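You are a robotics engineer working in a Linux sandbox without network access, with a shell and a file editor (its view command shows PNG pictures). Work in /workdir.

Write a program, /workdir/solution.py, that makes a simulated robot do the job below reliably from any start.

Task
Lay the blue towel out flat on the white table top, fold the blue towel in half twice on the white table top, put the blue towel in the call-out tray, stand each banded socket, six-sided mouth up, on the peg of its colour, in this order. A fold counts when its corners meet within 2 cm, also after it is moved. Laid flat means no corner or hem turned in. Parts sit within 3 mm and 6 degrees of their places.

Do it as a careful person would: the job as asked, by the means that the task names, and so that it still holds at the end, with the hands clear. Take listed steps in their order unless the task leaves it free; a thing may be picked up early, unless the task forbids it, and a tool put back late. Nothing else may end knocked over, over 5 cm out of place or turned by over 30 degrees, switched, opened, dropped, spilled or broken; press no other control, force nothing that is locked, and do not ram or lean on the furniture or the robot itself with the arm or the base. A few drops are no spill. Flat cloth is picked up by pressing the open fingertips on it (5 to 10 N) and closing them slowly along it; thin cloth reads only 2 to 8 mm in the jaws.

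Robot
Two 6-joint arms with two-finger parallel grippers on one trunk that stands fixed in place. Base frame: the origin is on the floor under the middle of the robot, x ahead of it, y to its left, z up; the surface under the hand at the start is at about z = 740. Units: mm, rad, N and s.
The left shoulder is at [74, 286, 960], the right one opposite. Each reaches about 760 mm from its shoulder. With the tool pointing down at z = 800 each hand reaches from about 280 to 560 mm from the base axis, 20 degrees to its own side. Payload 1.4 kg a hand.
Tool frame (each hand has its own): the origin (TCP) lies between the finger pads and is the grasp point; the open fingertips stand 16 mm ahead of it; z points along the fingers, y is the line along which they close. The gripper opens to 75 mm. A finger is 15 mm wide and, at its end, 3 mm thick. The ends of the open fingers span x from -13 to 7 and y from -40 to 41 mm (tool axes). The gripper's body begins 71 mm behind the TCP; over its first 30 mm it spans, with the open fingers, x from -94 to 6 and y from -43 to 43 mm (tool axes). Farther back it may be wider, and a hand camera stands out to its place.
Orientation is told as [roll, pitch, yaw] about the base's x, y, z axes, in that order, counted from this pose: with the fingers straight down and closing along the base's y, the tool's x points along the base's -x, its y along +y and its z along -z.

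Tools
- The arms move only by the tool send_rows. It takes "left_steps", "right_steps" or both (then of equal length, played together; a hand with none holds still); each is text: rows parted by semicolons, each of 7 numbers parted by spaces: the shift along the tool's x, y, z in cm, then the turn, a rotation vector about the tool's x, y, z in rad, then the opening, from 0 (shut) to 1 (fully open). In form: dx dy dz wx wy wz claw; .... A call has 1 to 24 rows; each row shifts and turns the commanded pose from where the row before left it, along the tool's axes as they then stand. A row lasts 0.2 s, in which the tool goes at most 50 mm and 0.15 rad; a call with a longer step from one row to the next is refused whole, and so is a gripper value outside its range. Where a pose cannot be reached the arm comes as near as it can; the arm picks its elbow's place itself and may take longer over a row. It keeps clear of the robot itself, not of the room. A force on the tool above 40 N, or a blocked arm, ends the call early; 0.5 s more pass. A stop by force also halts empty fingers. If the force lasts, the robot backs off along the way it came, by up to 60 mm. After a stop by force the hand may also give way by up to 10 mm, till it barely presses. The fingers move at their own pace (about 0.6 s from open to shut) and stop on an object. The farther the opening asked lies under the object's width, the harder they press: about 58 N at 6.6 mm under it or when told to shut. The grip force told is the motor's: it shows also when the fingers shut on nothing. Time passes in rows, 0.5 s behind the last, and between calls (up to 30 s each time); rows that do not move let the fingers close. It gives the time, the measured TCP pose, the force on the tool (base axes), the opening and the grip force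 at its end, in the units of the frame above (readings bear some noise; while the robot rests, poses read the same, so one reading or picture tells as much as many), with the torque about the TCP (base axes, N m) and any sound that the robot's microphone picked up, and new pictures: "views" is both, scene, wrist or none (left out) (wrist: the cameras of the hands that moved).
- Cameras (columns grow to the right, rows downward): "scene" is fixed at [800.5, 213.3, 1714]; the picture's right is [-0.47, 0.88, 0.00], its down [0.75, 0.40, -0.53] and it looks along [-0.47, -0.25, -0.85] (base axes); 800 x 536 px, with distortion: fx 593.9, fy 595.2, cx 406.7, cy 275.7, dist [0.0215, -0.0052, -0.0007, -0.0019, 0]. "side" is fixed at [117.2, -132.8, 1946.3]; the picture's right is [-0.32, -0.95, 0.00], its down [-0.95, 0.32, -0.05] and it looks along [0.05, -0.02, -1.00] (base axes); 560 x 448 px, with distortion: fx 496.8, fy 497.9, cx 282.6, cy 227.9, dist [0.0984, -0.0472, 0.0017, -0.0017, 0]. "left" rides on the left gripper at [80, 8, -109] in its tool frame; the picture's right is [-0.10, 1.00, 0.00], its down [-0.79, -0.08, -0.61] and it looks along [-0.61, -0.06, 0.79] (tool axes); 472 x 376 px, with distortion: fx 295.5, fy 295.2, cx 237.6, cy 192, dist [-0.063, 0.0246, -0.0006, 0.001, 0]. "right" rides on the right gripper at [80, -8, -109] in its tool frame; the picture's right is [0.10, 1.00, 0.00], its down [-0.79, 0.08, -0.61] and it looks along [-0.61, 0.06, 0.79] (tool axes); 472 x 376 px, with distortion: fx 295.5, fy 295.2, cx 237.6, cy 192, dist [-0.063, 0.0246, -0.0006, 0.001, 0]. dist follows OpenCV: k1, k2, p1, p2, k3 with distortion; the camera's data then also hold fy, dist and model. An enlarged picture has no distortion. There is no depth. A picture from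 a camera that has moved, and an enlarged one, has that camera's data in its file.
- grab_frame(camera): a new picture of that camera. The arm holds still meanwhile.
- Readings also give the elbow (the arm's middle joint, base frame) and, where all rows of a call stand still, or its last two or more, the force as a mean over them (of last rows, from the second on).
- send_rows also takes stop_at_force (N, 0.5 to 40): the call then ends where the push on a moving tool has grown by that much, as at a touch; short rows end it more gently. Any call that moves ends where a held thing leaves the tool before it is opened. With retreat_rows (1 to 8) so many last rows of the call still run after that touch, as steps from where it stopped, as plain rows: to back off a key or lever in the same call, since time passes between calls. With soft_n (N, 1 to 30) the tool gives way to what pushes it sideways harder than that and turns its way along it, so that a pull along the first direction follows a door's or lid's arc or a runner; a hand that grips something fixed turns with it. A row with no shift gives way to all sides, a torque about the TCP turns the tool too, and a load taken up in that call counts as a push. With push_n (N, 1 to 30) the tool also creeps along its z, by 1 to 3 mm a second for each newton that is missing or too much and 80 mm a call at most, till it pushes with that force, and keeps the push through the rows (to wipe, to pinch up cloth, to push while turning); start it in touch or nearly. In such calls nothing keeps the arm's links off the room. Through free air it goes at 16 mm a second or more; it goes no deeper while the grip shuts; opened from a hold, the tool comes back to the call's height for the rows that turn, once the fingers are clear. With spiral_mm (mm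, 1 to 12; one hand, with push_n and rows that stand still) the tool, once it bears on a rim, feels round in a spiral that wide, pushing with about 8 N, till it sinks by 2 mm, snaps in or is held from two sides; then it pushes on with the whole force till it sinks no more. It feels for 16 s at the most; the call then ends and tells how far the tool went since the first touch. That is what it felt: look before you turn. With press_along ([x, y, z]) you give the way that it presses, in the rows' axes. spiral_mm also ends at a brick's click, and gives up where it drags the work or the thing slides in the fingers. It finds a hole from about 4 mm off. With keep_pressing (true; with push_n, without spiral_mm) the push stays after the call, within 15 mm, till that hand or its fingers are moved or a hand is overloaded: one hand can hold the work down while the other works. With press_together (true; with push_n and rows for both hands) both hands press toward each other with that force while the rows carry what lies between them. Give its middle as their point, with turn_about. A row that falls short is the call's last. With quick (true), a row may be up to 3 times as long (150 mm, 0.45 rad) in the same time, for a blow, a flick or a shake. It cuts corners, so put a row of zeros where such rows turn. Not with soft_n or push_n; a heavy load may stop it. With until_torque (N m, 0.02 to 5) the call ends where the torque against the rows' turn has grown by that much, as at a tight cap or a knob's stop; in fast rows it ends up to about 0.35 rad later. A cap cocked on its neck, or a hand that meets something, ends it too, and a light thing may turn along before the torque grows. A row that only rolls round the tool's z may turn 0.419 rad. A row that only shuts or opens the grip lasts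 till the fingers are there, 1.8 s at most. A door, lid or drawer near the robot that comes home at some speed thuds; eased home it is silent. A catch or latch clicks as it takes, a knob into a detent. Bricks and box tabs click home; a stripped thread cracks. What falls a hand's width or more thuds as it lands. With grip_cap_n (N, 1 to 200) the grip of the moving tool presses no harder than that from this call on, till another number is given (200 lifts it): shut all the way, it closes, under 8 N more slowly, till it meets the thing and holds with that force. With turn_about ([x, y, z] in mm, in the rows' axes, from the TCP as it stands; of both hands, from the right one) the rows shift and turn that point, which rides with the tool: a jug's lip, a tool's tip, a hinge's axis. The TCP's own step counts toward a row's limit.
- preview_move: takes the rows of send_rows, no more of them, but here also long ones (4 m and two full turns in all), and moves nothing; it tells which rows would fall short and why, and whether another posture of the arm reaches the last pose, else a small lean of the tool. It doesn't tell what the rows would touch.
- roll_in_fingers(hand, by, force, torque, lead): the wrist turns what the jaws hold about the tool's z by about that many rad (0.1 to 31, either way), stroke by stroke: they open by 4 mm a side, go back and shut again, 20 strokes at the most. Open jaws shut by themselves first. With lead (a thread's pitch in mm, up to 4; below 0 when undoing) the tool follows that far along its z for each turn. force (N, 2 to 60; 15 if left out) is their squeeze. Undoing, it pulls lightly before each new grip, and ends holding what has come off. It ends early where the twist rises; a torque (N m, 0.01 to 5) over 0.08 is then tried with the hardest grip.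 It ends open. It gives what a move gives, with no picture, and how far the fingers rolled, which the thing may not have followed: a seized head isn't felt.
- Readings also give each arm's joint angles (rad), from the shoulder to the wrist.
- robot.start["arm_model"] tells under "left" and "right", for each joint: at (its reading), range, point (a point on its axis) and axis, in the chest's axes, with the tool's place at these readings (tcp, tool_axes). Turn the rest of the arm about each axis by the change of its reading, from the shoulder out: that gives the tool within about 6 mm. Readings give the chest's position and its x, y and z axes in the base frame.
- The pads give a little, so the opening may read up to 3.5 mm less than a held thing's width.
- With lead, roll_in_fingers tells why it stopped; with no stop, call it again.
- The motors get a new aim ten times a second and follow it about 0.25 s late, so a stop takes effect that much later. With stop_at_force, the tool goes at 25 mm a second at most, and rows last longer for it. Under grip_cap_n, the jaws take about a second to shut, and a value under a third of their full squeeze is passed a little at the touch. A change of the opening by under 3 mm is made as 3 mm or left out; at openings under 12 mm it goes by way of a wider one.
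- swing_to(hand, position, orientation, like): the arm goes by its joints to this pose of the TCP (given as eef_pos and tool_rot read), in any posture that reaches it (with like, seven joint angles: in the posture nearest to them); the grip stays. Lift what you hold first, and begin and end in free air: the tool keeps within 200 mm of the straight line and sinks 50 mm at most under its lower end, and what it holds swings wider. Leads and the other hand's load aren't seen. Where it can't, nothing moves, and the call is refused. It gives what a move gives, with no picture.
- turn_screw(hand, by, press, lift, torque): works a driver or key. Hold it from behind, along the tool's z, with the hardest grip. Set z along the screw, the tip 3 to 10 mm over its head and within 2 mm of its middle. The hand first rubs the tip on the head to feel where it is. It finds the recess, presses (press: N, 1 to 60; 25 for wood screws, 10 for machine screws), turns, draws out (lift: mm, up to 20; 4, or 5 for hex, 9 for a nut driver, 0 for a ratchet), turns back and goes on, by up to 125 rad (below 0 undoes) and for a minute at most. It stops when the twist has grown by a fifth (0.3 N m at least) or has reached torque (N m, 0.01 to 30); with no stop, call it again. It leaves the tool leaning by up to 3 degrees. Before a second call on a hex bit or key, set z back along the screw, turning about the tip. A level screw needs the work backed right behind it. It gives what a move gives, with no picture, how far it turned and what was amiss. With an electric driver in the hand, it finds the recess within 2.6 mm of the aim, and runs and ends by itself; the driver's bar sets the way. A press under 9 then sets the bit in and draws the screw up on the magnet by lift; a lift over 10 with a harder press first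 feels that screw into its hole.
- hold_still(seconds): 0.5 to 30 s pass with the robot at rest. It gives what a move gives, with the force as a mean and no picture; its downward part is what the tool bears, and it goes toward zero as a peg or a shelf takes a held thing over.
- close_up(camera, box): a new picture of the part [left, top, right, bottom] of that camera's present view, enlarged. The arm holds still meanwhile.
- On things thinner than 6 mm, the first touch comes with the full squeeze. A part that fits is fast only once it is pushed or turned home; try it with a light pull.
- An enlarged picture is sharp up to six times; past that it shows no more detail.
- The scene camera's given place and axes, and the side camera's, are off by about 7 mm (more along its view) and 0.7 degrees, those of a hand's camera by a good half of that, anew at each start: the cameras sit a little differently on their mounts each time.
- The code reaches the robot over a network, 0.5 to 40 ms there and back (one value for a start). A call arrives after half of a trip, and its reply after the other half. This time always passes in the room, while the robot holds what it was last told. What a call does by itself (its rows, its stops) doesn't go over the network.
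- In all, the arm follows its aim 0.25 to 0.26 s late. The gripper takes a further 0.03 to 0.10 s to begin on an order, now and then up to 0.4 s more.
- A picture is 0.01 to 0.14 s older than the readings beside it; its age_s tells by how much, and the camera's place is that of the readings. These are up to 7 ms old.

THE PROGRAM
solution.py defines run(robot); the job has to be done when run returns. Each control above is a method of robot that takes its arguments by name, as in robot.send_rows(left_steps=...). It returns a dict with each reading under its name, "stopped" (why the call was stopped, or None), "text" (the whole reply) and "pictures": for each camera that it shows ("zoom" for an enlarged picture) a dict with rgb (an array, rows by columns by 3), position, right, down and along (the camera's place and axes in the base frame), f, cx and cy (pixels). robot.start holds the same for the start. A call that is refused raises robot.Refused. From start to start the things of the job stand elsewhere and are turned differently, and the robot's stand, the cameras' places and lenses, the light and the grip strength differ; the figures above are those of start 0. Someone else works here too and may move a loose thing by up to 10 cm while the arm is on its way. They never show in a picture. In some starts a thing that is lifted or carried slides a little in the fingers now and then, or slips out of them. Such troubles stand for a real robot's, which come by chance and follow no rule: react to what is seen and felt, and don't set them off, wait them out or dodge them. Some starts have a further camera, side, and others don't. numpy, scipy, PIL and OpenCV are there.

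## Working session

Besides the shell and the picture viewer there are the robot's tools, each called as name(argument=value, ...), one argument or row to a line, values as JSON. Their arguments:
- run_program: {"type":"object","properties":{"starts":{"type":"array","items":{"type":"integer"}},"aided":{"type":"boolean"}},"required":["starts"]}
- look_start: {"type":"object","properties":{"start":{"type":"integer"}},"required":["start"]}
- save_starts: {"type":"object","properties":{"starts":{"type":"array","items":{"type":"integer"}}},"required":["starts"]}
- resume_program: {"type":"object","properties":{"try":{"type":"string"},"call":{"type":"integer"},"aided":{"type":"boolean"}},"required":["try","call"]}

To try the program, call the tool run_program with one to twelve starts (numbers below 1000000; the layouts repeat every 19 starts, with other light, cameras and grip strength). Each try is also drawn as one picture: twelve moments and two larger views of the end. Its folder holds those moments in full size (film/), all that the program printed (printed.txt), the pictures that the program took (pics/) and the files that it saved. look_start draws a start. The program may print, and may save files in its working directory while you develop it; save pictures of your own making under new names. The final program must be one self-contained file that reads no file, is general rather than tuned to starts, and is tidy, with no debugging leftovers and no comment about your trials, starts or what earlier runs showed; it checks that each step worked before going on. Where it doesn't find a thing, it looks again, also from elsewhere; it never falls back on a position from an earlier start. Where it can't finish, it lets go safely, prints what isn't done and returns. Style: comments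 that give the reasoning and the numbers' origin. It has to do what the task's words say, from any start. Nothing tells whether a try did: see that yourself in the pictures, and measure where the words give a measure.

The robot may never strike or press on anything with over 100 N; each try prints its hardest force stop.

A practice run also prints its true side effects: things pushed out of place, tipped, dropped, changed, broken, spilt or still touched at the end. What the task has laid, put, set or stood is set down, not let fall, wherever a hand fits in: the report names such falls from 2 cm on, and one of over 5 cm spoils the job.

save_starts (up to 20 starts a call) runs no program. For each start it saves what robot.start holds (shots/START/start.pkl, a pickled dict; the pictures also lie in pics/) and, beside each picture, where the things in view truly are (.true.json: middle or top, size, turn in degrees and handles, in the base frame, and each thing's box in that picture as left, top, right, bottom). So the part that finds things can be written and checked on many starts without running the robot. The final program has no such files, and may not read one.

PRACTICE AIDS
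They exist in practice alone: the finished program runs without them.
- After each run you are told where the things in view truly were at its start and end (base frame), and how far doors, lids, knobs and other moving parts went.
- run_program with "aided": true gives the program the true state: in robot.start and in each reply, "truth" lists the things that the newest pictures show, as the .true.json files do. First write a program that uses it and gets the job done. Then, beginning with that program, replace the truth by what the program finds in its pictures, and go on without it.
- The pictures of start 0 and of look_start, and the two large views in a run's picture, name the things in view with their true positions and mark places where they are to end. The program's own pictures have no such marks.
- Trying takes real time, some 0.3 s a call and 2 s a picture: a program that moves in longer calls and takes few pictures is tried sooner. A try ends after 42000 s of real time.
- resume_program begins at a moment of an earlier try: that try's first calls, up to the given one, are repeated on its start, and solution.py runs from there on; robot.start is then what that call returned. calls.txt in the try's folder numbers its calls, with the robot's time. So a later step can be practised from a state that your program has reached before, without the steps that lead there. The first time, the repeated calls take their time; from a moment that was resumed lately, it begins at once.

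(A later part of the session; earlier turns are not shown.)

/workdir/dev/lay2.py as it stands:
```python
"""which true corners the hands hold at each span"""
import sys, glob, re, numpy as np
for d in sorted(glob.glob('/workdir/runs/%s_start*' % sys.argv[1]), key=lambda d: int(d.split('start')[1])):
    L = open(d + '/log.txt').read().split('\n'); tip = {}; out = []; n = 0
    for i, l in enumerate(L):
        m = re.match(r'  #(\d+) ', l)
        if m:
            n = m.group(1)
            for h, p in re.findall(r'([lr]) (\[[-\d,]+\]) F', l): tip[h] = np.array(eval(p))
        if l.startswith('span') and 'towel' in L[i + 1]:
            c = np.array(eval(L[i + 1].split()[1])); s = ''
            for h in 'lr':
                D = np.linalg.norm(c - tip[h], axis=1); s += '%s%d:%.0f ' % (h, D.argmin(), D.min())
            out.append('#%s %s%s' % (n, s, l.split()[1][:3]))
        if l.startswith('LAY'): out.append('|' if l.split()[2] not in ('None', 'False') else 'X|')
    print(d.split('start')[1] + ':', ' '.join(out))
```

```bash
cd /workdir/dev; python3 lay2.py 078; for s in 0 3 4 12 16 17; do echo "== $s"; grep -h "^LAY\|^flat?\|^STEP\|^Not\|^span\|^hem ends" ../runs/078_start$s/log.txt | sed 's/flat? short by/F/; s/area //; s/blunt /b/; s/^span \([0-9]*\).*/s\1/; s/^hem ends.*/H/; s/^LAY \([a-z]\)[a-z]* \([A-Za-z0-9]*\).*/->\1\2\n/' | tr '\n' ' ' | sed 's/  /\n/g' | cut -c1-120 | head -24; done
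```

```text
0: #114 l0:25 r2:73 413 #139 l0:20 r3:18 361 | #166 l1:26 r2:18 368 | #190 l0:29 r3:23 393 | #216 l0:31 r3:18 400 | #241 l1:29 r2:18 382 | #287 l1:20 r2:36 390 | #367 l0:24 r2:31 415 #386 l0:25 r3:25 376 | #412 l1:18 r2:9 395 | #456 l1:26 r2:25 393 | #524 l1:26 r2:15 399 | #550 l0:21 r3:19 401 | #675 l3:26 r1:38 459 #694 l3:26 r0:23 398 | #732 l3:23 r1:18 457 #751 l3:19 r0:22 391 |
1: #132 l0:46 r2:28 421 #157 l0:41 r3:16 373 | #184 l0:28 r2:24 429 | X| #292 l2:24 r0:33 427 #317 l2:17 r1:20 373 | #389 l2:23 r1:37 408 X| #439 l0:27 r2:37 394 X| #483 l2:31 r0:25 439 #509 l2:28 r1:16 381 | #535 l3:21 r0:17 399 | #561 l3:28 r0:21 392 | #587 l2:22 r1:19 394 |
2: X| #254 l1:34 r3:72 444 #280 l1:34 r2:19 392 | #304 l0:29 r3:23 394 |
3: #101 l2:28 r0:141 357 #120 l2:27 r1:25 379 | #174 l3:22 r1:24 397 X| X| #224 l2:27 r0:29 457 X| #270 l0:51 r2:36 396 X| #329 l2:28 r0:54 424 #354 l2:27 r1:60 386 | #394 l2:28 r0:19 460 #413 l2:29 r1:19 413 #433 l2:28 r0:65 428 #458 l2:33 r1:23 392 | #482 l3:45 r0:27 382 | #509 l3:57 r0:25 389 | #566 l3:43 r0:86 348 #585 l3:59 r1:24 401 | #634 l0:30 r2:47 433 #659 l0:26 r3:28 392 | #714 l0:38 r2:21 453 #739 l0:35 r3:23 381 | #778 l1:25 r3:16 421 #797 l1:24 r2:19 376 |
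4: #98 l1:84 r2:88 408 #125 l1:83 r3:28 506 #151 l1:83 r2:20 417 X| #199 l3:35 r1:31 421 #224 l3:30 r0:19 407 #252 l3:30 r1:49 463 X| X| #311 l2:35 r0:25 440 X| #361 l0:43 r2:75 413 #386 l0:36 r3:46 381 | #424 l0:24 r2:21 444 #458 l0:19 r3:26 352 | #486 l0:14 r2:21 464 | #525 l3:25 r1:22 451 #550 l3:27 r0:33 352 | #576 l2:18 r1:20 400 | #604 l2:17 r1:10 392 | #629 l0:423 r0:24 Non X| #684 l1:2 r3:72 384 #704 l1:6 r2:52 330 |
5: X| X| X| X| X| X| X| X| X| X| X| X| X| X| X| X| X| X| X| X| X| X| X| X| X| X| X| X| X| X| X| X| X| X| X| X| X| X| X| X| X| X| X| X| X| X| X| X| X| X| X| X| X| X| X| X| X| X| X| X| X| X| X| X| X| X| X| X| X| X| X| X| X| X| X| X| X| X| X| X| X| X| X| X| X| X| X| X| X| X| X| X| X| X| X| X| X| X| X| X| X| X| X| X| X| X| X| X| X| X| X| X| X| X| X| X| X| X| X| X| X| X| X| X| X| X|
7: #96 l2:24 r0:170 350 X| #138 l0:19 r2:26 420 #163 l0:17 r3:27 376 | #189 l1:26 r2:25 395 |
10: #90 l2:17 r0:65 383 X| #132 l0:20 r2:21 416 #151 l0:19 r3:28 387 | #177 l1:38 r2:24 391 | #317 l2:17 r0:106 338 X| #375 l0:46 r2:80 384 X| X| #459 l2:24 r0:17 418 X| X| #511 l1:25 r3:11 391 #530 l1:24 r2:26 370 | #556 l0:31 r3:24 386 | #593 l0:45 r3:22 382 | #707 l3:20 r1:142 365 X| #752 l3:107 r1:107 309 |
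11: #81 l0:19 r2:80 420 #106 l0:16 r3:17 404 #135 l0:14 r2:28 500 #155 l0:15 r3:24 399 | #181 l1:28 r2:23 388 |
12: #103 l0:24 r3:71 302 X| X| #156 l3:28 r1:42 436 X| #205 l1:35 r3:35 432 #225 l1:31 r2:21 383 | #251 l0:25 r3:29 392 | #277 l0:32 r3:29 394 | #303 l1:8 r2:24 374 | X| #394 l1:33 r3:16 442 #414 l1:21 r2:18 369 | #438 l0:30 r3:30 389 | #465 l0:31 r3:28 393 | #491 l1:23 r2:25 377 | X| #578 l0:31 r2:85 414 #597 l0:30 r3:18 381 | #634 l0:36 r2:35 468 #653 l0:31 r3:29 360 | #680 l1:17 r2:28 372 | #708 l1:16 r2:27 372 | #733 l0:32 r3:30 387 |
16: #97 l0:28 r2:85 394 X| X| X| #255 l3:32 r1:43 415 #280 l3:31 r0:15 341 | #306 l2:23 r1:24 383 | #351 l2:25 r1:21 380 | #376 l3:26 r0:27 392 | #402 l3:23 r0:19 404 | #428 l2:21 r1:21 378 | #458 l2:21 r1:38 403 | #494 l3:98 r0:25 378 X| #526 l3:16 r0:21 384 | #552 l2:21 r1:33 400 | #596 l2:31 r1:29 395 | #679 l1:6 r3:41 417 #699 l1:5 r2:45 315 | #723 l0:27 r3:24 393 |
17: #128 l1:32 r3:29 422 #147 l1:28 r2:21 393 | #195 l2:22 r0:107 420 X| #243 l0:34 r2:32 427 X| #292 l2:48 r0:47 407 #317 l2:46 r1:30 369 | #343 l3:23 r0:24 393 | #369 l3:26 r0:25 404 | #393 l2:31 r1:18 379 | #437 l2:30 r1:14 394 | #461 l3:26 r0:23 405 | #487 l3:27 r0:28 396 | #527 l2:32 r0:68 408 #546 l2:25 r1:19 365 | #570 l3:35 r0:29 378 | #598 l3:21 r0:23 394 | #631 l2:28 r1:27 377 | #678 l2:29 r1:28 381 |
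== 0
F [328,50,328,68] 0.202 b[11,7,17,3] s413 H H s361 ->o361
F [5,111,3,147] 0.573 b[16,1,3,2] s368 ->o368
F [4,110,0,90] 0.677 b[2,3,4,1] s393 ->i393
F [1,25,0,69] 0.835 b[0,6,2,10] s400 ->o400
F [1,111,-6,112] 0.629 b[13,3,5,2] s382 ->i382
F [18,47,0,3] 0.897 b[9,5,2,5] F [7,41,3,4] 0.928 b[10,1,2,7] s390 ->i390
F [-1,21,0,1] 0.954 b[9,2,2,4] F [-1,19,1,8] 0.942 b[7,2,2,4] s415 H s376 ->o376
F [6,119,-2,110] 0.629 b[9,5,6,11] s395 ->i395
F [3,50,5,7] 0.897 b[4,5,2,2] F [0,10,2,1] 0.988 b[4,1,2,2] s393 ->i393
F [-3,33,1,0] 0.956 b[6,7,3,2] F [-3,8,3,0] 0.995 b[5,1,2,2] STEP 0 False F [-2,3,-1,34] 0.953 b[6,2,3,5] F [-2,3,-1,34]
F [4,112,-2,122] 0.614 b[3,5,1,4] s401 ->i401
F [-1,25,-2,1] 0.964 b[1,5,4,3] F [-2,0,1,0] 1.008 b[0,3,4,2] STEP 0 True STEP 1 True F [255,77,280,65] 0.285 b[27,8,11,
F [5,113,12,182] 0.490 b[17,4,9,1] s457 H s391 ->o391
Not done: the towel is not folded in the tray, and the sockets are not on their pegs (the towel would not lie flat). 
== 3
F [345,62,327,32] 0.197 b[24,8,23,7] s357 H s379 ->o379
F [65,110,44,134] 0.526 b[10,1,4,20] s397 H ->oNone
F [19,119,-24,112] 0.390 b[1,11,111,122] ->oFalse
F [18,119,-23,91] 0.391 b[2,11,110,122] s457 H H ->oNone
F [-41,193,-64,151] 0.414 b[82,12,14,22] s396 H ->oNone
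F [36,146,-5,223] 0.348 b[7,20,60,7] s424 H H s386 ->o386
F [5,165,14,110] 0.548 b[4,3,4,4] s460 H s413 H s428 H H s392 ->o392
F [6,92,9,118] 0.646 b[17,3,1,3] s382 ->i382
F [30,5,1,70] 0.847 b[1,2,3,5] s389 ->o389
F [12,122,-11,175] 0.517 b[7,6,8,10] s348 H s401 ->o401
F [70,195,24,151] 0.386 b[4,4,16,1] s433 H H s392 ->o392
F [2,130,0,165] 0.514 b[14,3,6,4] s453 H H s381 ->o381
F [5,130,6,148] 0.536 b[16,5,1,14] s421 H s376 ->o376
Not done: the towel is not folded in the tray, and the sockets are not on their pegs (the towel would not lie flat). 
== 4
F [193,208,198,215] 0.176 b[22,17,5,14] s408 H H s506 H H s417 H H ->oNone
F [52,170,30,134] 0.287 b[13,3,3,111] s421 H H s407 H H s463 H ->oNone
F [9,142,19,115] 0.363 b[2,6,16,118] ->oFalse
F [9,141,19,116] 0.363 b[3,6,16,119] s440 H H ->oNone
F [-26,202,-2,112] 0.401 b[107,3,14,28] s413 H H s381 ->o381
F [32,149,33,180] 0.421 b[4,4,4,9] s444 H H s352 ->o352
F [8,110,11,153] 0.559 b[11,4,3,5] s464 ->o464
F [-14,205,-2,204] 0.322 b[0,2,7,23] s451 H H s352 ->o352
F [7,114,-2,93] 0.657 b[2,4,10,4] s400 ->i400
F [4,21,1,4] 0.924 b[1,8,3,19] s392 ->o392
F [3,146,-6,126] 0.554 b[20,3,1,3] s ->oNone
F [114,120,129,145] 0.313 b[14,17,113,13] s384 H s330 ->o330
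Not done: the towel is not folded in the tray, and the sockets are not on their pegs (the towel would not lie flat). 
== 12
F [199,204,205,195] 0.186 b[7,28,1,20] s302 H ->oNone
F [65,136,106,96] 0.535 b[7,17,9,20] ->oFalse
F [69,138,106,94] 0.535 b[6,16,9,22] s436 H H ->oNone
F [47,198,-10,226] 0.321 b[9,5,13,20] s432 H s383 ->o383
F [8,114,-1,118] 0.608 b[4,2,2,3] s392 ->i392
F [1,32,-2,2] 0.951 b[1,2,1,21] s394 ->o394
F [-1,110,-7,110] 0.635 b[19,2,3,3] s374 ->i374
F [7,18,0,2] 0.967 b[15,4,3,1] F [-2,1,0,-1] 1.008 b[14,2,3,1] ->oFalse
F [6,5,-3,10] 0.983 b[16,5,3,2] s442 H s369 ->o369
F [3,111,12,72] 0.674 b[1,4,2,3] s389 ->i389
F [-3,24,0,-2] 0.975 b[1,3,4,17] s393 ->o393
F [3,111,-6,110] 0.630 b[16,5,2,2] s377 ->i377
F [4,21,-2,1] 0.963 b[12,2,4,2] F [-2,2,-2,0] 1.005 b[12,2,4,2] ->oNone
F [331,75,324,3] 0.242 b[5,2,28,23] s414 H s381 ->o381
F [21,124,12,173] 0.534 b[4,4,4,10] s468 H s360 ->o360
F [11,112,12,133] 0.581 b[16,4,1,24] s372 ->i372
F [2,49,1,22] 0.896 b[17,4,9,3] s372 ->o372
F [4,111,-2,110] 0.629 b[2,6,2,2] s387 ->i387
Not done: the towel is not folded in the tray, and the sockets are not on their pegs (the towel would not lie flat). 
== 16
F [320,49,346,35] 0.200 b[25,3,14,5] s394 H ->oNone
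F [-5,160,13,240] 0.351 b[16,7,20,0] ->oNone
F [214,70,219,57] 0.284 b[119,2,4,1] ->oFalse
F [60,96,74,107] 0.463 b[22,11,106,14] s415 H H s341 ->o341
F [0,104,11,121] 0.634 b[3,16,5,9] s383 ->i383
F [-3,2,4,4] 0.997 b[1,15,2,6] F [-2,1,4,3] 0.999 b[1,15,2,6] s380 ->o380
F [3,113,-2,112] 0.628 b[5,2,2,3] s392 ->i392
F [-3,0,-2,0] 1.013 b[1,2,8,1] s404 ->o404
F [-2,110,-5,111] 0.634 b[1,16,2,2] s378 ->i378
F [-1,41,-2,62] 0.842 b[4,21,2,3] s403 ->o403
F [2,146,-2,110] 0.566 b[2,4,1,5] s378 H ->oNone
F [32,5,0,79] 0.862 b[6,4,6,7] s384 ->o384
F [5,136,-6,128] 0.570 b[9,6,5,3] s400 ->i400
F [4,37,1,6] 0.912 b[1,8,2,1] F [3,30,0,3] 0.938 b[1,8,2,1] s395 ->o395
F [-1,153,-7,148] 0.493 b[5,3,0,9] s417 H s315 ->o315
F [6,125,-1,92] 0.630 b[5,2,9,5] s393 ->i393
Not done: the towel is not folded in the tray, and the sockets are not on their pegs (the towel would not lie flat). 
== 17
F [333,42,337,47] 0.187 b[21,13,28,8] s422 H s393 ->o393
F [66,124,8,168] 0.489 b[6,6,0,5] s420 H H ->oNone
F [-1,93,-39,123] 0.549 b[6,113,14,14] s427 H H ->oNone
F [6,195,-18,144] 0.387 b[92,3,13,20] s407 H H s369 ->o369
F [7,130,7,116] 0.588 b[6,3,0,13] s393 ->i393
F [-2,3,7,-2] 0.998 b[1,2,11,3] s404 ->o404
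F [5,113,-5,116] 0.619 b[1,16,5,8] s379 ->i379
F [-1,21,0,2] 0.971 b[1,21,3,2] F [-2,3,0,3] 0.998 b[1,15,3,1] s394 ->o394
F [0,111,-2,111] 0.632 b[1,3,1,1] s405 ->i405
F [0,1,-1,-1] 1.005 b[2,3,11,2] s396 ->o396
F [0,113,-5,110] 0.628 b[2,17,4,7] s408 H s365 ->o365
F [15,112,39,117] 0.586 b[14,4,1,6] s378 ->i378
F [10,3,0,0] 0.987 b[2,0,12,4] s394 ->o394
F [3,112,-4,110] 0.624 b[2,16,5,3] s377 ->i377
F [13,43,-1,10] 0.878 b[3,12,4,2] F [5,35,-1,6] 0.909 b[0,8,4,2] s381 ->o381
Not done: the towel is not folded in the tray, and the sockets are not on their pegs (the towel would not lie flat). 
```

```bash
cd /workdir && wc -l src/*.py && cat build.sh && cat dev/p32.py && cat dev/debug.py
```

```text
   152 src/10_geometry.py
    80 src/20_view.py
   271 src/30_rig.py
   268 src/40_rail.py
    78 src/45_table.py
   179 src/50_outline.py
   219 src/60_towel.py
   268 src/62_lay.py
   289 src/64_fold.py
   203 src/70_sight.py
   304 src/72_sockets.py
   226 src/74_handle.py
   103 src/80_job.py
  2640 total
#!/bin/bash
# build.sh            -> final program;  build.sh dev/x.py -> with debug hooks and that run()
cd /workdir
if [ -z "$1" ]; then cat src/[0-9]*.py > solution.py; else cat src/[0-9]*.py dev/debug.py "$@" > solution.py; fi
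python3 -c "import ast;ast.parse(open('solution.py').read())"
cat src/[0-9]*.py > dev/core.py
python3 - <<'PY'
import ast, collections, glob
t = ast.parse(''.join(open(f).read() for f in sorted(glob.glob('/workdir/src/[0-9]*.py')))); c = collections.Counter()
for n in t.body:
    if isinstance(n, ast.Assign): c.update(x.id for x in ast.walk(n.targets[0]) if isinstance(x, ast.Name))
    elif isinstance(n, (ast.FunctionDef, ast.ClassDef)): c[n.name] += 1
if max(c.values()) > 1: print('DUPLICATE NAMES', [k for k, v in c.items() if v > 1])
PY
_run = run
_T = Towel.__init__
def _dT(self, shop):
    save_state(shop.rig, Dbg.cal, edge=vars(shop.edge), lane=vars(shop.lane), sockets=shop.sockets); print('towel begins at', Dbg.n, 't%.0f' % shop.rig.reply['clock'], 'lane', fmt(shop.lane.origin), fmt(shop.lane.out, 2), shop.lane.depth, loud=True)
    Dbg.verbose = True; Dbg.shop = shop; _T(self, shop)
Towel.__init__ = _dT
_L = Laying.lay_out
def _dL(self, anew):
    o = _L(self, anew); metrics('flat', self); return o
Laying.lay_out = _dL
@guarded
def run(robot):
    global TIME_LIMIT
    TIME_LIMIT = 1350
    _run(robot); Dbg.rig.look('scene')
    print('RES end t%.0f' % Dbg.rig.reply['clock'], 'cpu %.0f' % time.process_time(), 'wall %.0f' % (time.time() - Dbg.t0), loud=True)


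# ---- dev only ----
import time, pickle
np.set_printoptions(suppress=True, linewidth=200)
def fmt(a, n=0):
    a = np.round(np.asarray(a, float), n)
    return str((a.astype(int) if n == 0 else a).tolist()).replace(' ', '')
import builtins
_log = open('log.txt', 'w') if __name__ != 'offline' else None
def print(*a, loud=False, **k):
    builtins.print(*a, file=_log, flush=True, **k)
    if loud: builtins.print(*a, **k)
class Dbg:
    cal = None
    truth = {}; n = 0; verbose = True; views = []; t0 = time.time(); rig = None
_call = Rig.call
def _dcall(self, control, **a):
    t = time.time(); r = _call(self, control, **a); Dbg.n += 1; Dbg.rig = self
    for th in r.get('truth') or []:
        Dbg.truth[th['name'] + ('_bay' if th['name'] == 'call-out tray' and 'top' in th else '')] = th
    if control == 'send_rows' and (Dbg.verbose or r['stopped']):
        hs = [h for h in HANDS if h + '_steps' in a]
        print('  #%d t%.0f' % (Dbg.n, r['clock']), 'r%d' % (a[hs[0] + '_steps'].count(';') + 1), ' | '.join('%s %s F%s o%.1f g%.0f' % (h[0], fmt(self.tip(h)), fmt(r[h + '_force']), r[h + '_opening'], r[h + '_gripper_force']) for h in hs), (r['stopped'] or '')[:110])
    return r
Rig.call = _dcall
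def _keep(f):
    def g(self, name, *a):
        v = f(self, name, *a)
        Dbg.views.append(dict(n=Dbg.n, name=name, p=v.p, R=v.R, pic={k: x for k, x in v.picture.items() if k != 'rgb'}, poses={h: self.pose(h) for h in HANDS}, truth=dict(Dbg.truth), corners=true_corners(False) if Dbg.cal and Dbg.cal.rail and 'call-out tray_bay' in Dbg.truth else None, opening={h: self.opening(h) for h in HANDS}))
        v.n = Dbg.n; cv2.imwrite('v%03d_%s.png' % (Dbg.n, name), v.rgb[..., ::-1])
        pickle.dump(Dbg.views, open('views.pkl', 'wb'))
        return v
    return g
Rig.look = _keep(Rig.look); Rig.look_at = _keep(Rig.look_at)
def true_corners(show=True):
    t = Dbg.truth.get('blue towel')
    if t is None: return None
    c = mine(t['own_corners'])
    if show: print('     towel', fmt(c), t['lies_open'], 'top', t['top_z'], 'apart', fmt(sorted(np.linalg.norm(c[i] - c[j]) for i in range(4) for j in range(i)), 0)[1:-1].split(',')[1::4])
    return c
def mine(p):
    T = Dbg.truth['call-out tray_bay']; Q = rot([0, 0, np.radians(T['yaw'] + 90)])
    return Dbg.cal.rail.place((np.asarray(p, float) - T['top']) @ Q + BAY_CENTRE)
_ci = Calibration.__init__
def _dci(self, rig):
    _ci(self, rig); Dbg.cal = self
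    for th in rig.robot.start.get('truth') or []:
        Dbg.truth[th['name'] + ('_bay' if th['name'] == 'call-out tray' and 'top' in th else '')] = th
Calibration.__init__ = _dci
def save_state(rig, cal, **more):
    pickle.dump(dict(arms={h: (a.error, a.mount) for h, a in rig.arms.items()}, fixed={n: (v.picture, v.p, v.R) for n, v in rig.fixed.items()},
        lenses={n: v.picture for n, v in rig.lenses.items()}, rail=(*cal.rail.origin[:2], cal.rail.yaw), truth=Dbg.truth, **more), open('state.pkl', 'wb'))
def load_state(robot, path, n=0):
    s = pickle.load(open(path, 'rb'))
    rig = Rig.__new__(Rig); rig.robot = robot; rig.reply = robot.start; rig.arms = {}; rig.at_rest = False
    for h in HANDS:
        a = Arm.__new__(Arm); a.hand = h; a.error, a.mount = s['arms'][h]; rig.arms[h] = a
    rig.fixed = {n: View(*v) for n, v in s['fixed'].items()}; rig.lenses = {n: View(p) for n, p in s['lenses'].items()}
    if 'left_opening' in robot.start:
        rig.jaws = {h: 0.0 if robot.start[h + '_gripper_force'] > 3 else min(75.0, robot.start[h + '_opening']) for h in HANDS}
    Dbg.truth.update(s.get('truth', {})); cal = Calibration(rig); cal.rail = Rail(*s['rail']); Dbg.n = n; Dbg.rig = rig
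    pickle.dump(s, open('state.pkl', 'wb'))
    return rig, cal, s
def restore(robot):
    """Claims the first queued experiment whose moment matches the clock."""
    import glob, os
    for f in sorted(glob.glob('/workdir/tmp/queue/*.pkl')):
        q = pickle.load(open(f, 'rb'))
        t = float(open('/workdir/runs/%s/calls.txt' % q['run']).read().split('\n')[q['call'] - 1].split()[1])
        if abs(t - robot.start['clock']) < 0.11:
            try: os.rename(f, f + '.done')
            except OSError: continue
            break
    else: raise SystemExit('nothing queued')
    rig, cal, s = load_state(robot, '/workdir/runs/%s/state.pkl' % q['run'], q['call'])
    shop = Shop.__new__(Shop); shop.rig, shop.rail = rig, cal.rail; rig.ground = shop.ground
    shop.edge = TableEdge.__new__(TableEdge); vars(shop.edge).update(s['edge'])
    shop.lane = Lane.__new__(Lane); vars(shop.lane).update(s['lane']); shop.sockets = {COLOURS.index(k) if isinstance(k, str) else k: p for k, p in s['sockets'].items()}; shop.bay_filling = 0.0
    print('EXP', q, loud=True); Q.update(q)
    return rig, shop, q
def true_sockets(): return {COLOURS.index(k.split()[0]): mine(t['centre']) for k, t in Dbg.truth.items() if 'socket' in k}
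def check_sockets(s):
    if not Dbg.truth: return
    T = true_sockets()
    print('   err', ' '.join('%s %s t%d' % (COLOURS[k][:3], fmt(s.places[k] - T[k]) if k in s.places else 'MISSING', Dbg.truth[COLOURS[k] + ' banded socket']['tilt']) for k in T if k not in s.places or np.linalg.norm(s.places[k] - T[k]) > 5 or Dbg.truth[COLOURS[k] + ' banded socket']['tilt'] > 5))
def check_one(k, centre):
    if Dbg.truth: print('   true', fmt(true_sockets()[k] - centre, 1), 't%d' % Dbg.truth[COLOURS[k] + ' banded socket']['tilt'], '#%d' % Dbg.n)
def check_held(k, move):
    if Dbg.truth: print('   would end off by', fmt(true_sockets()[k] + move - Dbg.cal.rail.place(PEGS[k]) - 15 * UP, 1))
_sv = Cloth.survey
def _dsv(self, **k):
    o = _sv(self, **k); print('survey at', Dbg.n, len(o)); true_corners(); return o
Cloth.survey = _dsv
Q = {}
def snap(t, what, bed=None):
    rig = t.rig; c = np.mean([rig.tip(h) for h in HANDS if t.holds(h)] or [t.middle], 0)
    rig.look_at('scene', [at_height(c, z) + (x, y, 0) for x in (-150, 150) for y in (-200, 200) for z in (740, 880)])
    Dbg.bed = bed = bed or getattr(Dbg, 'bed', None); c = true_corners(False)
    if bed is None or c is None: print('SNAP', what, Dbg.n, end=''); return true_corners()
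    A = np.array([bed.along, bed.out, UP]); f = lambda p: fmt((p - bed.corner) @ A.T)
    print('SNAP', what, Dbg.n, f(c), ' '.join('%s%s o%.1f' % (h[0], f(rig.tip(h)), rig.opening(h)) for h in HANDS if dist(rig.tip(h), rig.parked(h)[0]) > 40), 'gap %.0f' % rig.arm_gap({}), loud=Q.get('loud', False))
def guarded(f):
    import traceback
    def g(robot):
        try: f(robot)
        except Exception: traceback.print_exc(file=_log); print('CRASH', ' '.join(traceback.format_exc().split('\n')[-5:])[-300:], loud=True)
    return g
def metrics(what, t):
    c = true_corners(False)
    if c is None: return print('RES %-6s' % what, 't%.0f #%d' % (t.rig.reply['clock'], Dbg.n), loud=True)
    D = np.linalg.norm(c[:, None] - c, axis=-1)
    print('RES %-6s' % what, 't%.0f #%d' % (t.rig.reply['clock'], Dbg.n), 'open', Dbg.truth['blue towel']['lies_open'], 'd01 %.0f d23 %.0f d03 %.0f d12 %.0f d02 %.0f d13 %.0f' % (D[0, 1], D[2, 3], D[0, 3], D[1, 2], D[0, 2], D[1, 3]), loud=True)
    return D
def fold_data(t, state):
    metrics('state%d' % state, t); rig = t.rig
    if state >= 2 and Dbg.truth:
        for name in rig.fixed: rig.look_at(name, [t.middle + (x, y, 0) for x in (-150, 150) for y in (-150, 150)])
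        c = true_corners(False)
        if np.ptp(c, axis=0).max() < 60:
            c = c.mean(0); hand = min(HANDS, key=lambda h: dist(c, SHOULDER[h])); yaw = heading(c - SHOULDER[hand])
            rig.move({hand: rig.way_to(hand, *rig.within_reach(hand, c + 90 * UP + 20 * toward(yaw), aim(yaw, 0.3)))}, speed=240, rest=1)
            rig.look_at(hand, c + 60 * BOX); rig.park()
        print('fold data till', Dbg.n)
```

```bash
cd /workdir && cat src/62_lay.py
```

```text
# ----------------------------------------------------------------------------------------------
# Laying the towel out flat
# ----------------------------------------------------------------------------------------------

BITE = 18.0      # how far over its tip a hanging corner is taken
TIP_Z = 1030.0   # just over the shoulders, where level fingers reach freely
HANG_Z = 1500.0  # from here the longest hang ends at TIP_Z
GRIP_INSET = 19.0  # from a side hem to the middle of the pinch
LONGEST_HEM_SPAN = TOWEL_LONG - 2 * 14  # hands that stand farther apart hold a diagonal
DROP = TOWEL_SHORT - HELD  # how far the towel hangs under a pinched long hem


class Laying(Cloth):
    """Hangs the towel from a long hem and draws it onto the table, till it lies flat.

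    What hung lowest comes to lie cleanly. So the towel is first drawn outward, which leaves
    clean corners on the near side, and then by those toward the robot.
    """

    def __init__(self, shop):
        super().__init__(shop)
        self.known_corner = None
        self.random = np.random.default_rng(0)  # varies the choice of corner, so that a failure is not repeated

    def lay_out(self, anew):
        """Returns the flat towel's outline. With `anew`, it is not left as it lies even if that is flat."""
        lane, tries, last = self.lane, 0, None
        while not self.shop.out_of_time():
            outlines = self.survey()
            outline = outlines[0]
            near_good, far_good = self.good_hems(outline)
            if near_good and far_good and not anew:
                return outline
            anew = False
            ends = [outline.extreme(-lane.out + way * lane.side) for way in (-1, 1)]
            if last == 'inward' and far_good and outline.area > 0.86 * TOWEL_AREA:
                self.smooth_near_hem(outline, ends)
                last = 'wiped'
                continue
            open_enough = outline.area > 0.55 * TOWEL_AREA and dist(*ends) > 0.72 * TOWEL_LONG
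            grips = [self.plan_pinch(outline, hand, end, heading(ends[1] - ends[0])) for hand, end in zip(HANDS, ends)] \
                if open_enough and tries < 3 else [None]
            if all(grips):
                corners = self.likely_corners(outlines)
                sharp = all(any(dist(c.point, end) < 12 and c.trust > 0.2 for c in corners) for end in ends)
                print('near hem', fmt(ends), '%.0f' % dist(*ends), last, sharp)
                span = self.pinch_corners({hand: (end, *grip[1:]) for hand, end, grip in zip(HANDS, ends, grips)}) \
                    and self.hang(DROP + 70, taut=abs(dist(*ends) - TOWEL_LONG) < 8)
                whole_hem = span and abs(span + 2 * GRIP_INSET - TOWEL_LONG) < 25
                tries += 0.5 if whole_hem else 1
                last = 'inward' if whole_hem and (last == 'outward' or last == 'wiped' and sharp and far_good) else 'outward'
            else:
                tries, last = 0, 'outward'
                span = self.take_any_corner(outlines) and self.take_lowest_corner() and self.take_long_hem()
            print('LAY', last, span)
            if not (span and (self.lay_inward(span) if last == 'inward' else self.lay_outward(span))):
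                last = None
                self.put_down()
        raise GiveUp('the towel would not lie flat')

    def good_hems(self, outline):
        """Whether the near part and the far hem lie flat. A hem turned in makes a side short,
        a corner turned in leaves it blunt."""
        box = outline.rectangle(self.lane.side)
        short_by = np.array([TOWEL_LONG, TOWEL_SHORT] * 2) - dist(box, np.roll(box, -1, 0))
        blunt = dist(box[:, None], outline.rim).min(1)
        print('flat? short by %s area %.3f blunt %s' % (fmt(short_by), outline.area / TOWEL_AREA, fmt(blunt)))
        return (outline.area > 0.975 * TOWEL_AREA and np.abs(short_by).max() < 9 and blunt[:2].max() < 8,
                abs(short_by[2]) < 11 and blunt[2:].max() < 8)

    def smooth_near_hem(self, outline, ends):
        """Wipes out what the pinches have left of their ridges. Near the chest, the fingers tilt to stay clear of it."""
        rig, lane, poses = self.rig, self.lane, {}
        room = np.clip(min(self.shop.edge.depth(ends).min() - 10, ((ends - lane.origin) @ lane.out).min() + 12), 0, 35)
        for hand, end in zip(HANDS, ends):
            spot = outline.pinch_spot(end, aim(heading(lane.side)), 0, INSET, self.shop.free_for_fingers)
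            if spot is None:
                return
            axes = [trailing(aim(heading(lane.side), lean), lane.out, tilt) for lean in np.arange(0, 0.85, 0.1) for tilt in (0, 0.2, 0.4, 0.6)]
            R = next((R for R in axes if all(rig.room(hand, spot - step * lane.out, R) > 0.06 for step in (0, room))), None)
            poses[hand] = None if R is None else self.aim_at_corner(hand, end, spot, R, 0, INSET - 2)
            if poses[hand] is None:
                return
        if self.touch_down(poses, 0.0, WIPE_FORCE):
            self.wipe([(room / 8, 2.5, 0)] * 8)

    def likely_corners(self, outlines):
        """The first outline's corners. One that lies on the table is in the same place in all views."""
        corners = outlines[0].corners()
        for other in outlines[1:]:
            seconds = other.corners()
            for corner in corners:
                same = [c.trust for c in seconds if dist(c.point, corner.point) < 12]
                corner.trust = (corner.trust + max(same, default=0.0)) / 2
        return corners

    def take_any_corner(self, outlines):
        """The right hand pinches what looks most like a corner; the nearer it is, the longer the towel hangs.

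        What it cannot reach, the left hand takes, so as to put it down in the lane.
        """
        outline, corners = outlines[0], self.likely_corners(outlines)
        for hand in ('right', 'left'):
            choices = []
            for corner in corners:
                grip = self.plan_pinch(outline, hand, corner.point, heading(corner.point - outline.middle) + np.pi / 2)
                if grip:
                    known = self.known_corner is not None and dist(corner.point, self.known_corner) < 45
                    worth = corner.trust + known + dist(corner.point, outline.middle) / 300 - grip[0] / 200 + self.random.uniform(0, 0.2)
                    choices.append((worth, corner.point, *grip[1:]))
            if choices:
                self.known_corner = None
                return self.pinch_corners({hand: max(choices, key=lambda choice: choice[0])[1:]}) and hand == 'right'
        return False

    def hanging_place(self):
        """A spot over the lane that is far enough from both shoulders for level fingers."""
        spots = np.array([self.lane.place(out, side) for out in range(100, 300, 20) for side in range(0, 400, 20)])
        cost = (np.abs(dist(spots, SHOULDER['left']) - 590) + 2 * np.maximum(320 - dist(spots, SHOULDER['right']), 0)
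                + 2 * np.maximum(dist(spots, SHOULDER['right']) - 400, 0) + np.maximum(150 - self.shop.gap(spots), 0))
        return spots[cost.argmin()]

    def take_lowest_corner(self):
        """Wherever the towel hangs from, its lowest point is a corner. The left hand takes that in the air."""
        rig, place = self.rig, self.hanging_place()
        yaw = heading(place - SHOULDER['right'])
        clear = 200 if self.lane.gap(rig.tip('right')) < 30 else LONGEST_HANG
        if not self.carry({'right': [rig.within_reach('right', at_height(rig.tip('right'), TABLE_Z + clear), rig.axes('right')),
                                     (at_height(place, max(1200, TABLE_Z + clear)), aim(yaw, 1.1)), (at_height(place, HANG_Z), aim(yaw, 1.95))]}, speed=200):
            return False
        yaw = heading(place - SHOULDER['left'])
        lowest = at_height(place, TIP_Z)
        for _ in range(4):
            rig.jaws['left'] = FULL_OPENING
            held, views = rig.tip('right'), []
            for turn, back in ((0, 220), (-0.6, 190), (0.5, 190), (0, 90)):
                lean = 1.5 if back > 100 else 1.6 + max(lowest[2] - 1020, 0) / 550
                R = aim(yaw + (-0.1 if turn > 0 else turn), lean)  # facing it from the right, the wrist would meet the post
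                rig.move({'left': rig.way_to('left', lowest - back * aim(yaw + turn, lean)[:, 2], R)}, speed=240, rest=1)
                views.append(rig.look('left'))
                if turn >= 0:
                    lowest = lowest_point(views, held, lambda view, points: rig.clear_of_fingers('left', view, points))
                if lowest is None or not self.holds('right'):
                    return False
                if lowest[2] > TIP_Z + 90 and held[2] > HANG_Z - 30:  # a short hang is lowered to the left hand
                    self.carry({'right': [(held - min(lowest[2] - TIP_Z, 200) * UP, rig.axes('right'))]}, speed=150)
                    lowest = at_height(place, TIP_Z)
                    break
            else:
                print('lowest', fmt(lowest)); true_corners()
                rig.go('left', lowest + BITE * UP + 26 * R[:, 2], R, speed=100, rest=1)
                rig.set_jaws('left', [50, 25, 0, 0, 0])
                if self.holds('left'):
                    return True
                rig.jaws['left'] = FULL_OPENING
                rig.shift('left', -130 * R[:, 2])
        return False

    def take_long_hem(self):
        """The left hand keeps its corner while the right one moves to the other end of its long hem.

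        Held by a diagonal, the towel lies down as two triangles. The long hem must be the upper
        one's, since what lies on a hem stays draped over it when it is lifted; laying the towel
        outward instead puts the other triangle on top. Returns the hands' span.
        """
        rig, lane = self.rig, self.lane
        span = self.hang(DROP + 100)
        for _ in range(3):
            # Under a diagonal the side corners hang 170 to 250 mm deep.
            if not (span and self.carry(self.hem_poses(span, [(lane.depth, 290), (lane.depth, 255), (lane.depth - 150, 170), (60, 30), (40, 20)]), speed=130)):
                return None
            self.middle = lane.place(TOWEL_SHORT / 2, span / 2)
            outline, corner = self.free_hem_end(rig.tip('right'), 0.8)
            if corner is None and span > LONGEST_HEM_SPAN:
                if not (self.carry(self.hem_poses(span, [(60, 200), (15, 290)]), speed=170)
                        and self.carry(self.hem_poses(span, [(15, 255), (170, 165), (300, 30), (320, 20)],
                                                      [(15, 255), (110, 190), (150, 110), (150, 100)]), speed=130)):
                    return None
                released = rig.tip('right')
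                self.let_go(['right'])
                rig.park(['right'])
                outline, corner = self.free_hem_end(released, 0.5)
            else:
                self.let_go(['right'])
            grip = corner is not None and self.plan_pinch(outline, 'right', corner, heading(corner - rig.tip('left')))
            if not (grip and self.pinch_corners({'right': (corner, *grip[1:])})):
                break
            span = self.hang(DROP + 130)
            if not span or span < LONGEST_HEM_SPAN:
                return span
        else:
            return None
        # The kept corner is a true one. Hung from that next time, the towel comes down by a diagonal.
        if self.carry({'left': rig.carry_poses('left', [lane.place(70, 0, 2 * SET_DOWN)], heading(lane.side))}, speed=100):
            self.known_corner = rig.tip('left')
            self.let_go(['left'])
        return None

    def free_hem_end(self, other, evidence):
        """An outline and a corner in it, away from the `other` one, from which a long hem runs uncovered to the left hand."""
        held = self.rig.tip('left')
        outlines = self.survey(park=False)
        choices = [(outline.hem_evidence(corner.point, held), corner.trust, outline, corner.point)
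                   for outline in outlines for corner in outline.corners()
                   if 0.75 < np.linalg.norm(corner.point - held) / TOWEL_LONG < 1.03 and dist(corner.point, other) > 150]
        print('hem ends', ' '.join('%s %.2f %.2f' % (fmt(c[3]), c[0], c[1]) for c in choices))
        choices = [choice for choice in choices if choice[0] > evidence]
        return max(choices, key=lambda choice: choice[0] + choice[1] / 2)[2:] if choices else (None, None)

    def hang(self, up, taut=False):
        """Lifts the towel between the hands and pulls it taut. Returns their span, or None if it slipped."""
        rig = self.rig
        span = np.linalg.norm(rig.tip('right') - rig.tip('left')) - (0 if taut else 10)
        ends = self.hem_poses(span, [(150, up)])
        rise = max(TABLE_Z + 190 - min(rig.tip(hand)[2] for hand in HANDS), 0)
        if not self.carry({hand: [rig.within_reach(hand, rig.tip(hand) + rise * UP, rig.axes(hand))] + ends[hand] for hand in HANDS}, speed=170):
            return None
        if not all(rig.reached(hand, ends[hand][0][0]) for hand in HANDS) and not self.carry(ends):
            return None
        span = span if taut else self.stretch()
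        print('span', span); rig.look('scene'); true_corners()
        return span

    def stretch(self):
        """The right hand creeps away till the cloth is taut. The push is told beyond the joints'
        friction, which would set off a stop by force at once."""
        rig, span = self.rig, 0.0
        while all(map(self.holds, HANDS)):
            line = rig.tip('right') - rig.tip('left')
            if np.linalg.norm(line) < span + 12 or np.linalg.norm(line) > TOWEL_DIAGONAL:
                return np.linalg.norm(line) - 12  # this much the pull has stretched it
            span = np.linalg.norm(line)
            rig.set_jaws('right', [0] * 12, push_n=4.0, press_along=(rig.axes('right').T @ unit(line)).tolist())
        return None

    def lay_outward(self, span):
        """The lower hem meets the table on a gentle slope, which turns it backward wherever it hangs
        between 170 and 260 mm deep. How the held hem lands does not matter."""
        last = min(self.lane.depth - 40, 290)
        if not self.carry(self.hem_poses(span, [(10, 310), (10, 265), (145, 170), (last, 75), (last - 70, 20)]), speed=130):
            return False
        self.let_go(HANDS)
        self.middle = self.lane.place(TOWEL_SHORT / 2, span / 2)
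        return True

    def lay_inward(self, span):
        """Draws the towel toward the robot. The hem hangs over the pinch's ridge like a flap; sinking
        a little backward at the end turns it forward, under the leading fingertips."""
        first = self.lane.depth
        last = max(first - 290, 90)  # the near hem ends 90 mm nearer than this
        touch = first - last - 190  # the rest of the way lays the hanging length down
        way = [(first, DROP + 40), (first, DROP + 18), (first - touch, DROP - 30), (last + 40, 62), (last, 50)]
        if not self.carry(self.hem_poses(span, way), speed=130):
            return False
        down = self.hem_poses(span, [(last + 15, SET_DOWN)])
        for hand, [(tip, R)] in down.items():  # level jaws keep the gripper's body off the chest
            lean = self.rig.least_lean(hand, [tip, tip - 60 * self.lane.out], yaw_of(R))
            down[hand] = [(tip, R if lean is None else aim(yaw_of(R), lean))]
        if not self.carry(down, speed=SLOW):
            return False
        # The fingertips press on the cloth and open, the trailing ones at rest; then they wipe the ridge flat.
        opening = PINCH_OPENING + 8
        self.rig.set_jaws(HANDS, [0] * 8, **self.pressing(HANDS, WIPE_FORCE + 0.5))
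        self.wipe([(opening / 16, 0, opening * k / 8) for k in range(1, 9)] + [(5, 1.5, opening)] * 8)
        self.middle = self.lane.place(TOWEL_SHORT / 2, span / 2)
        return True
```

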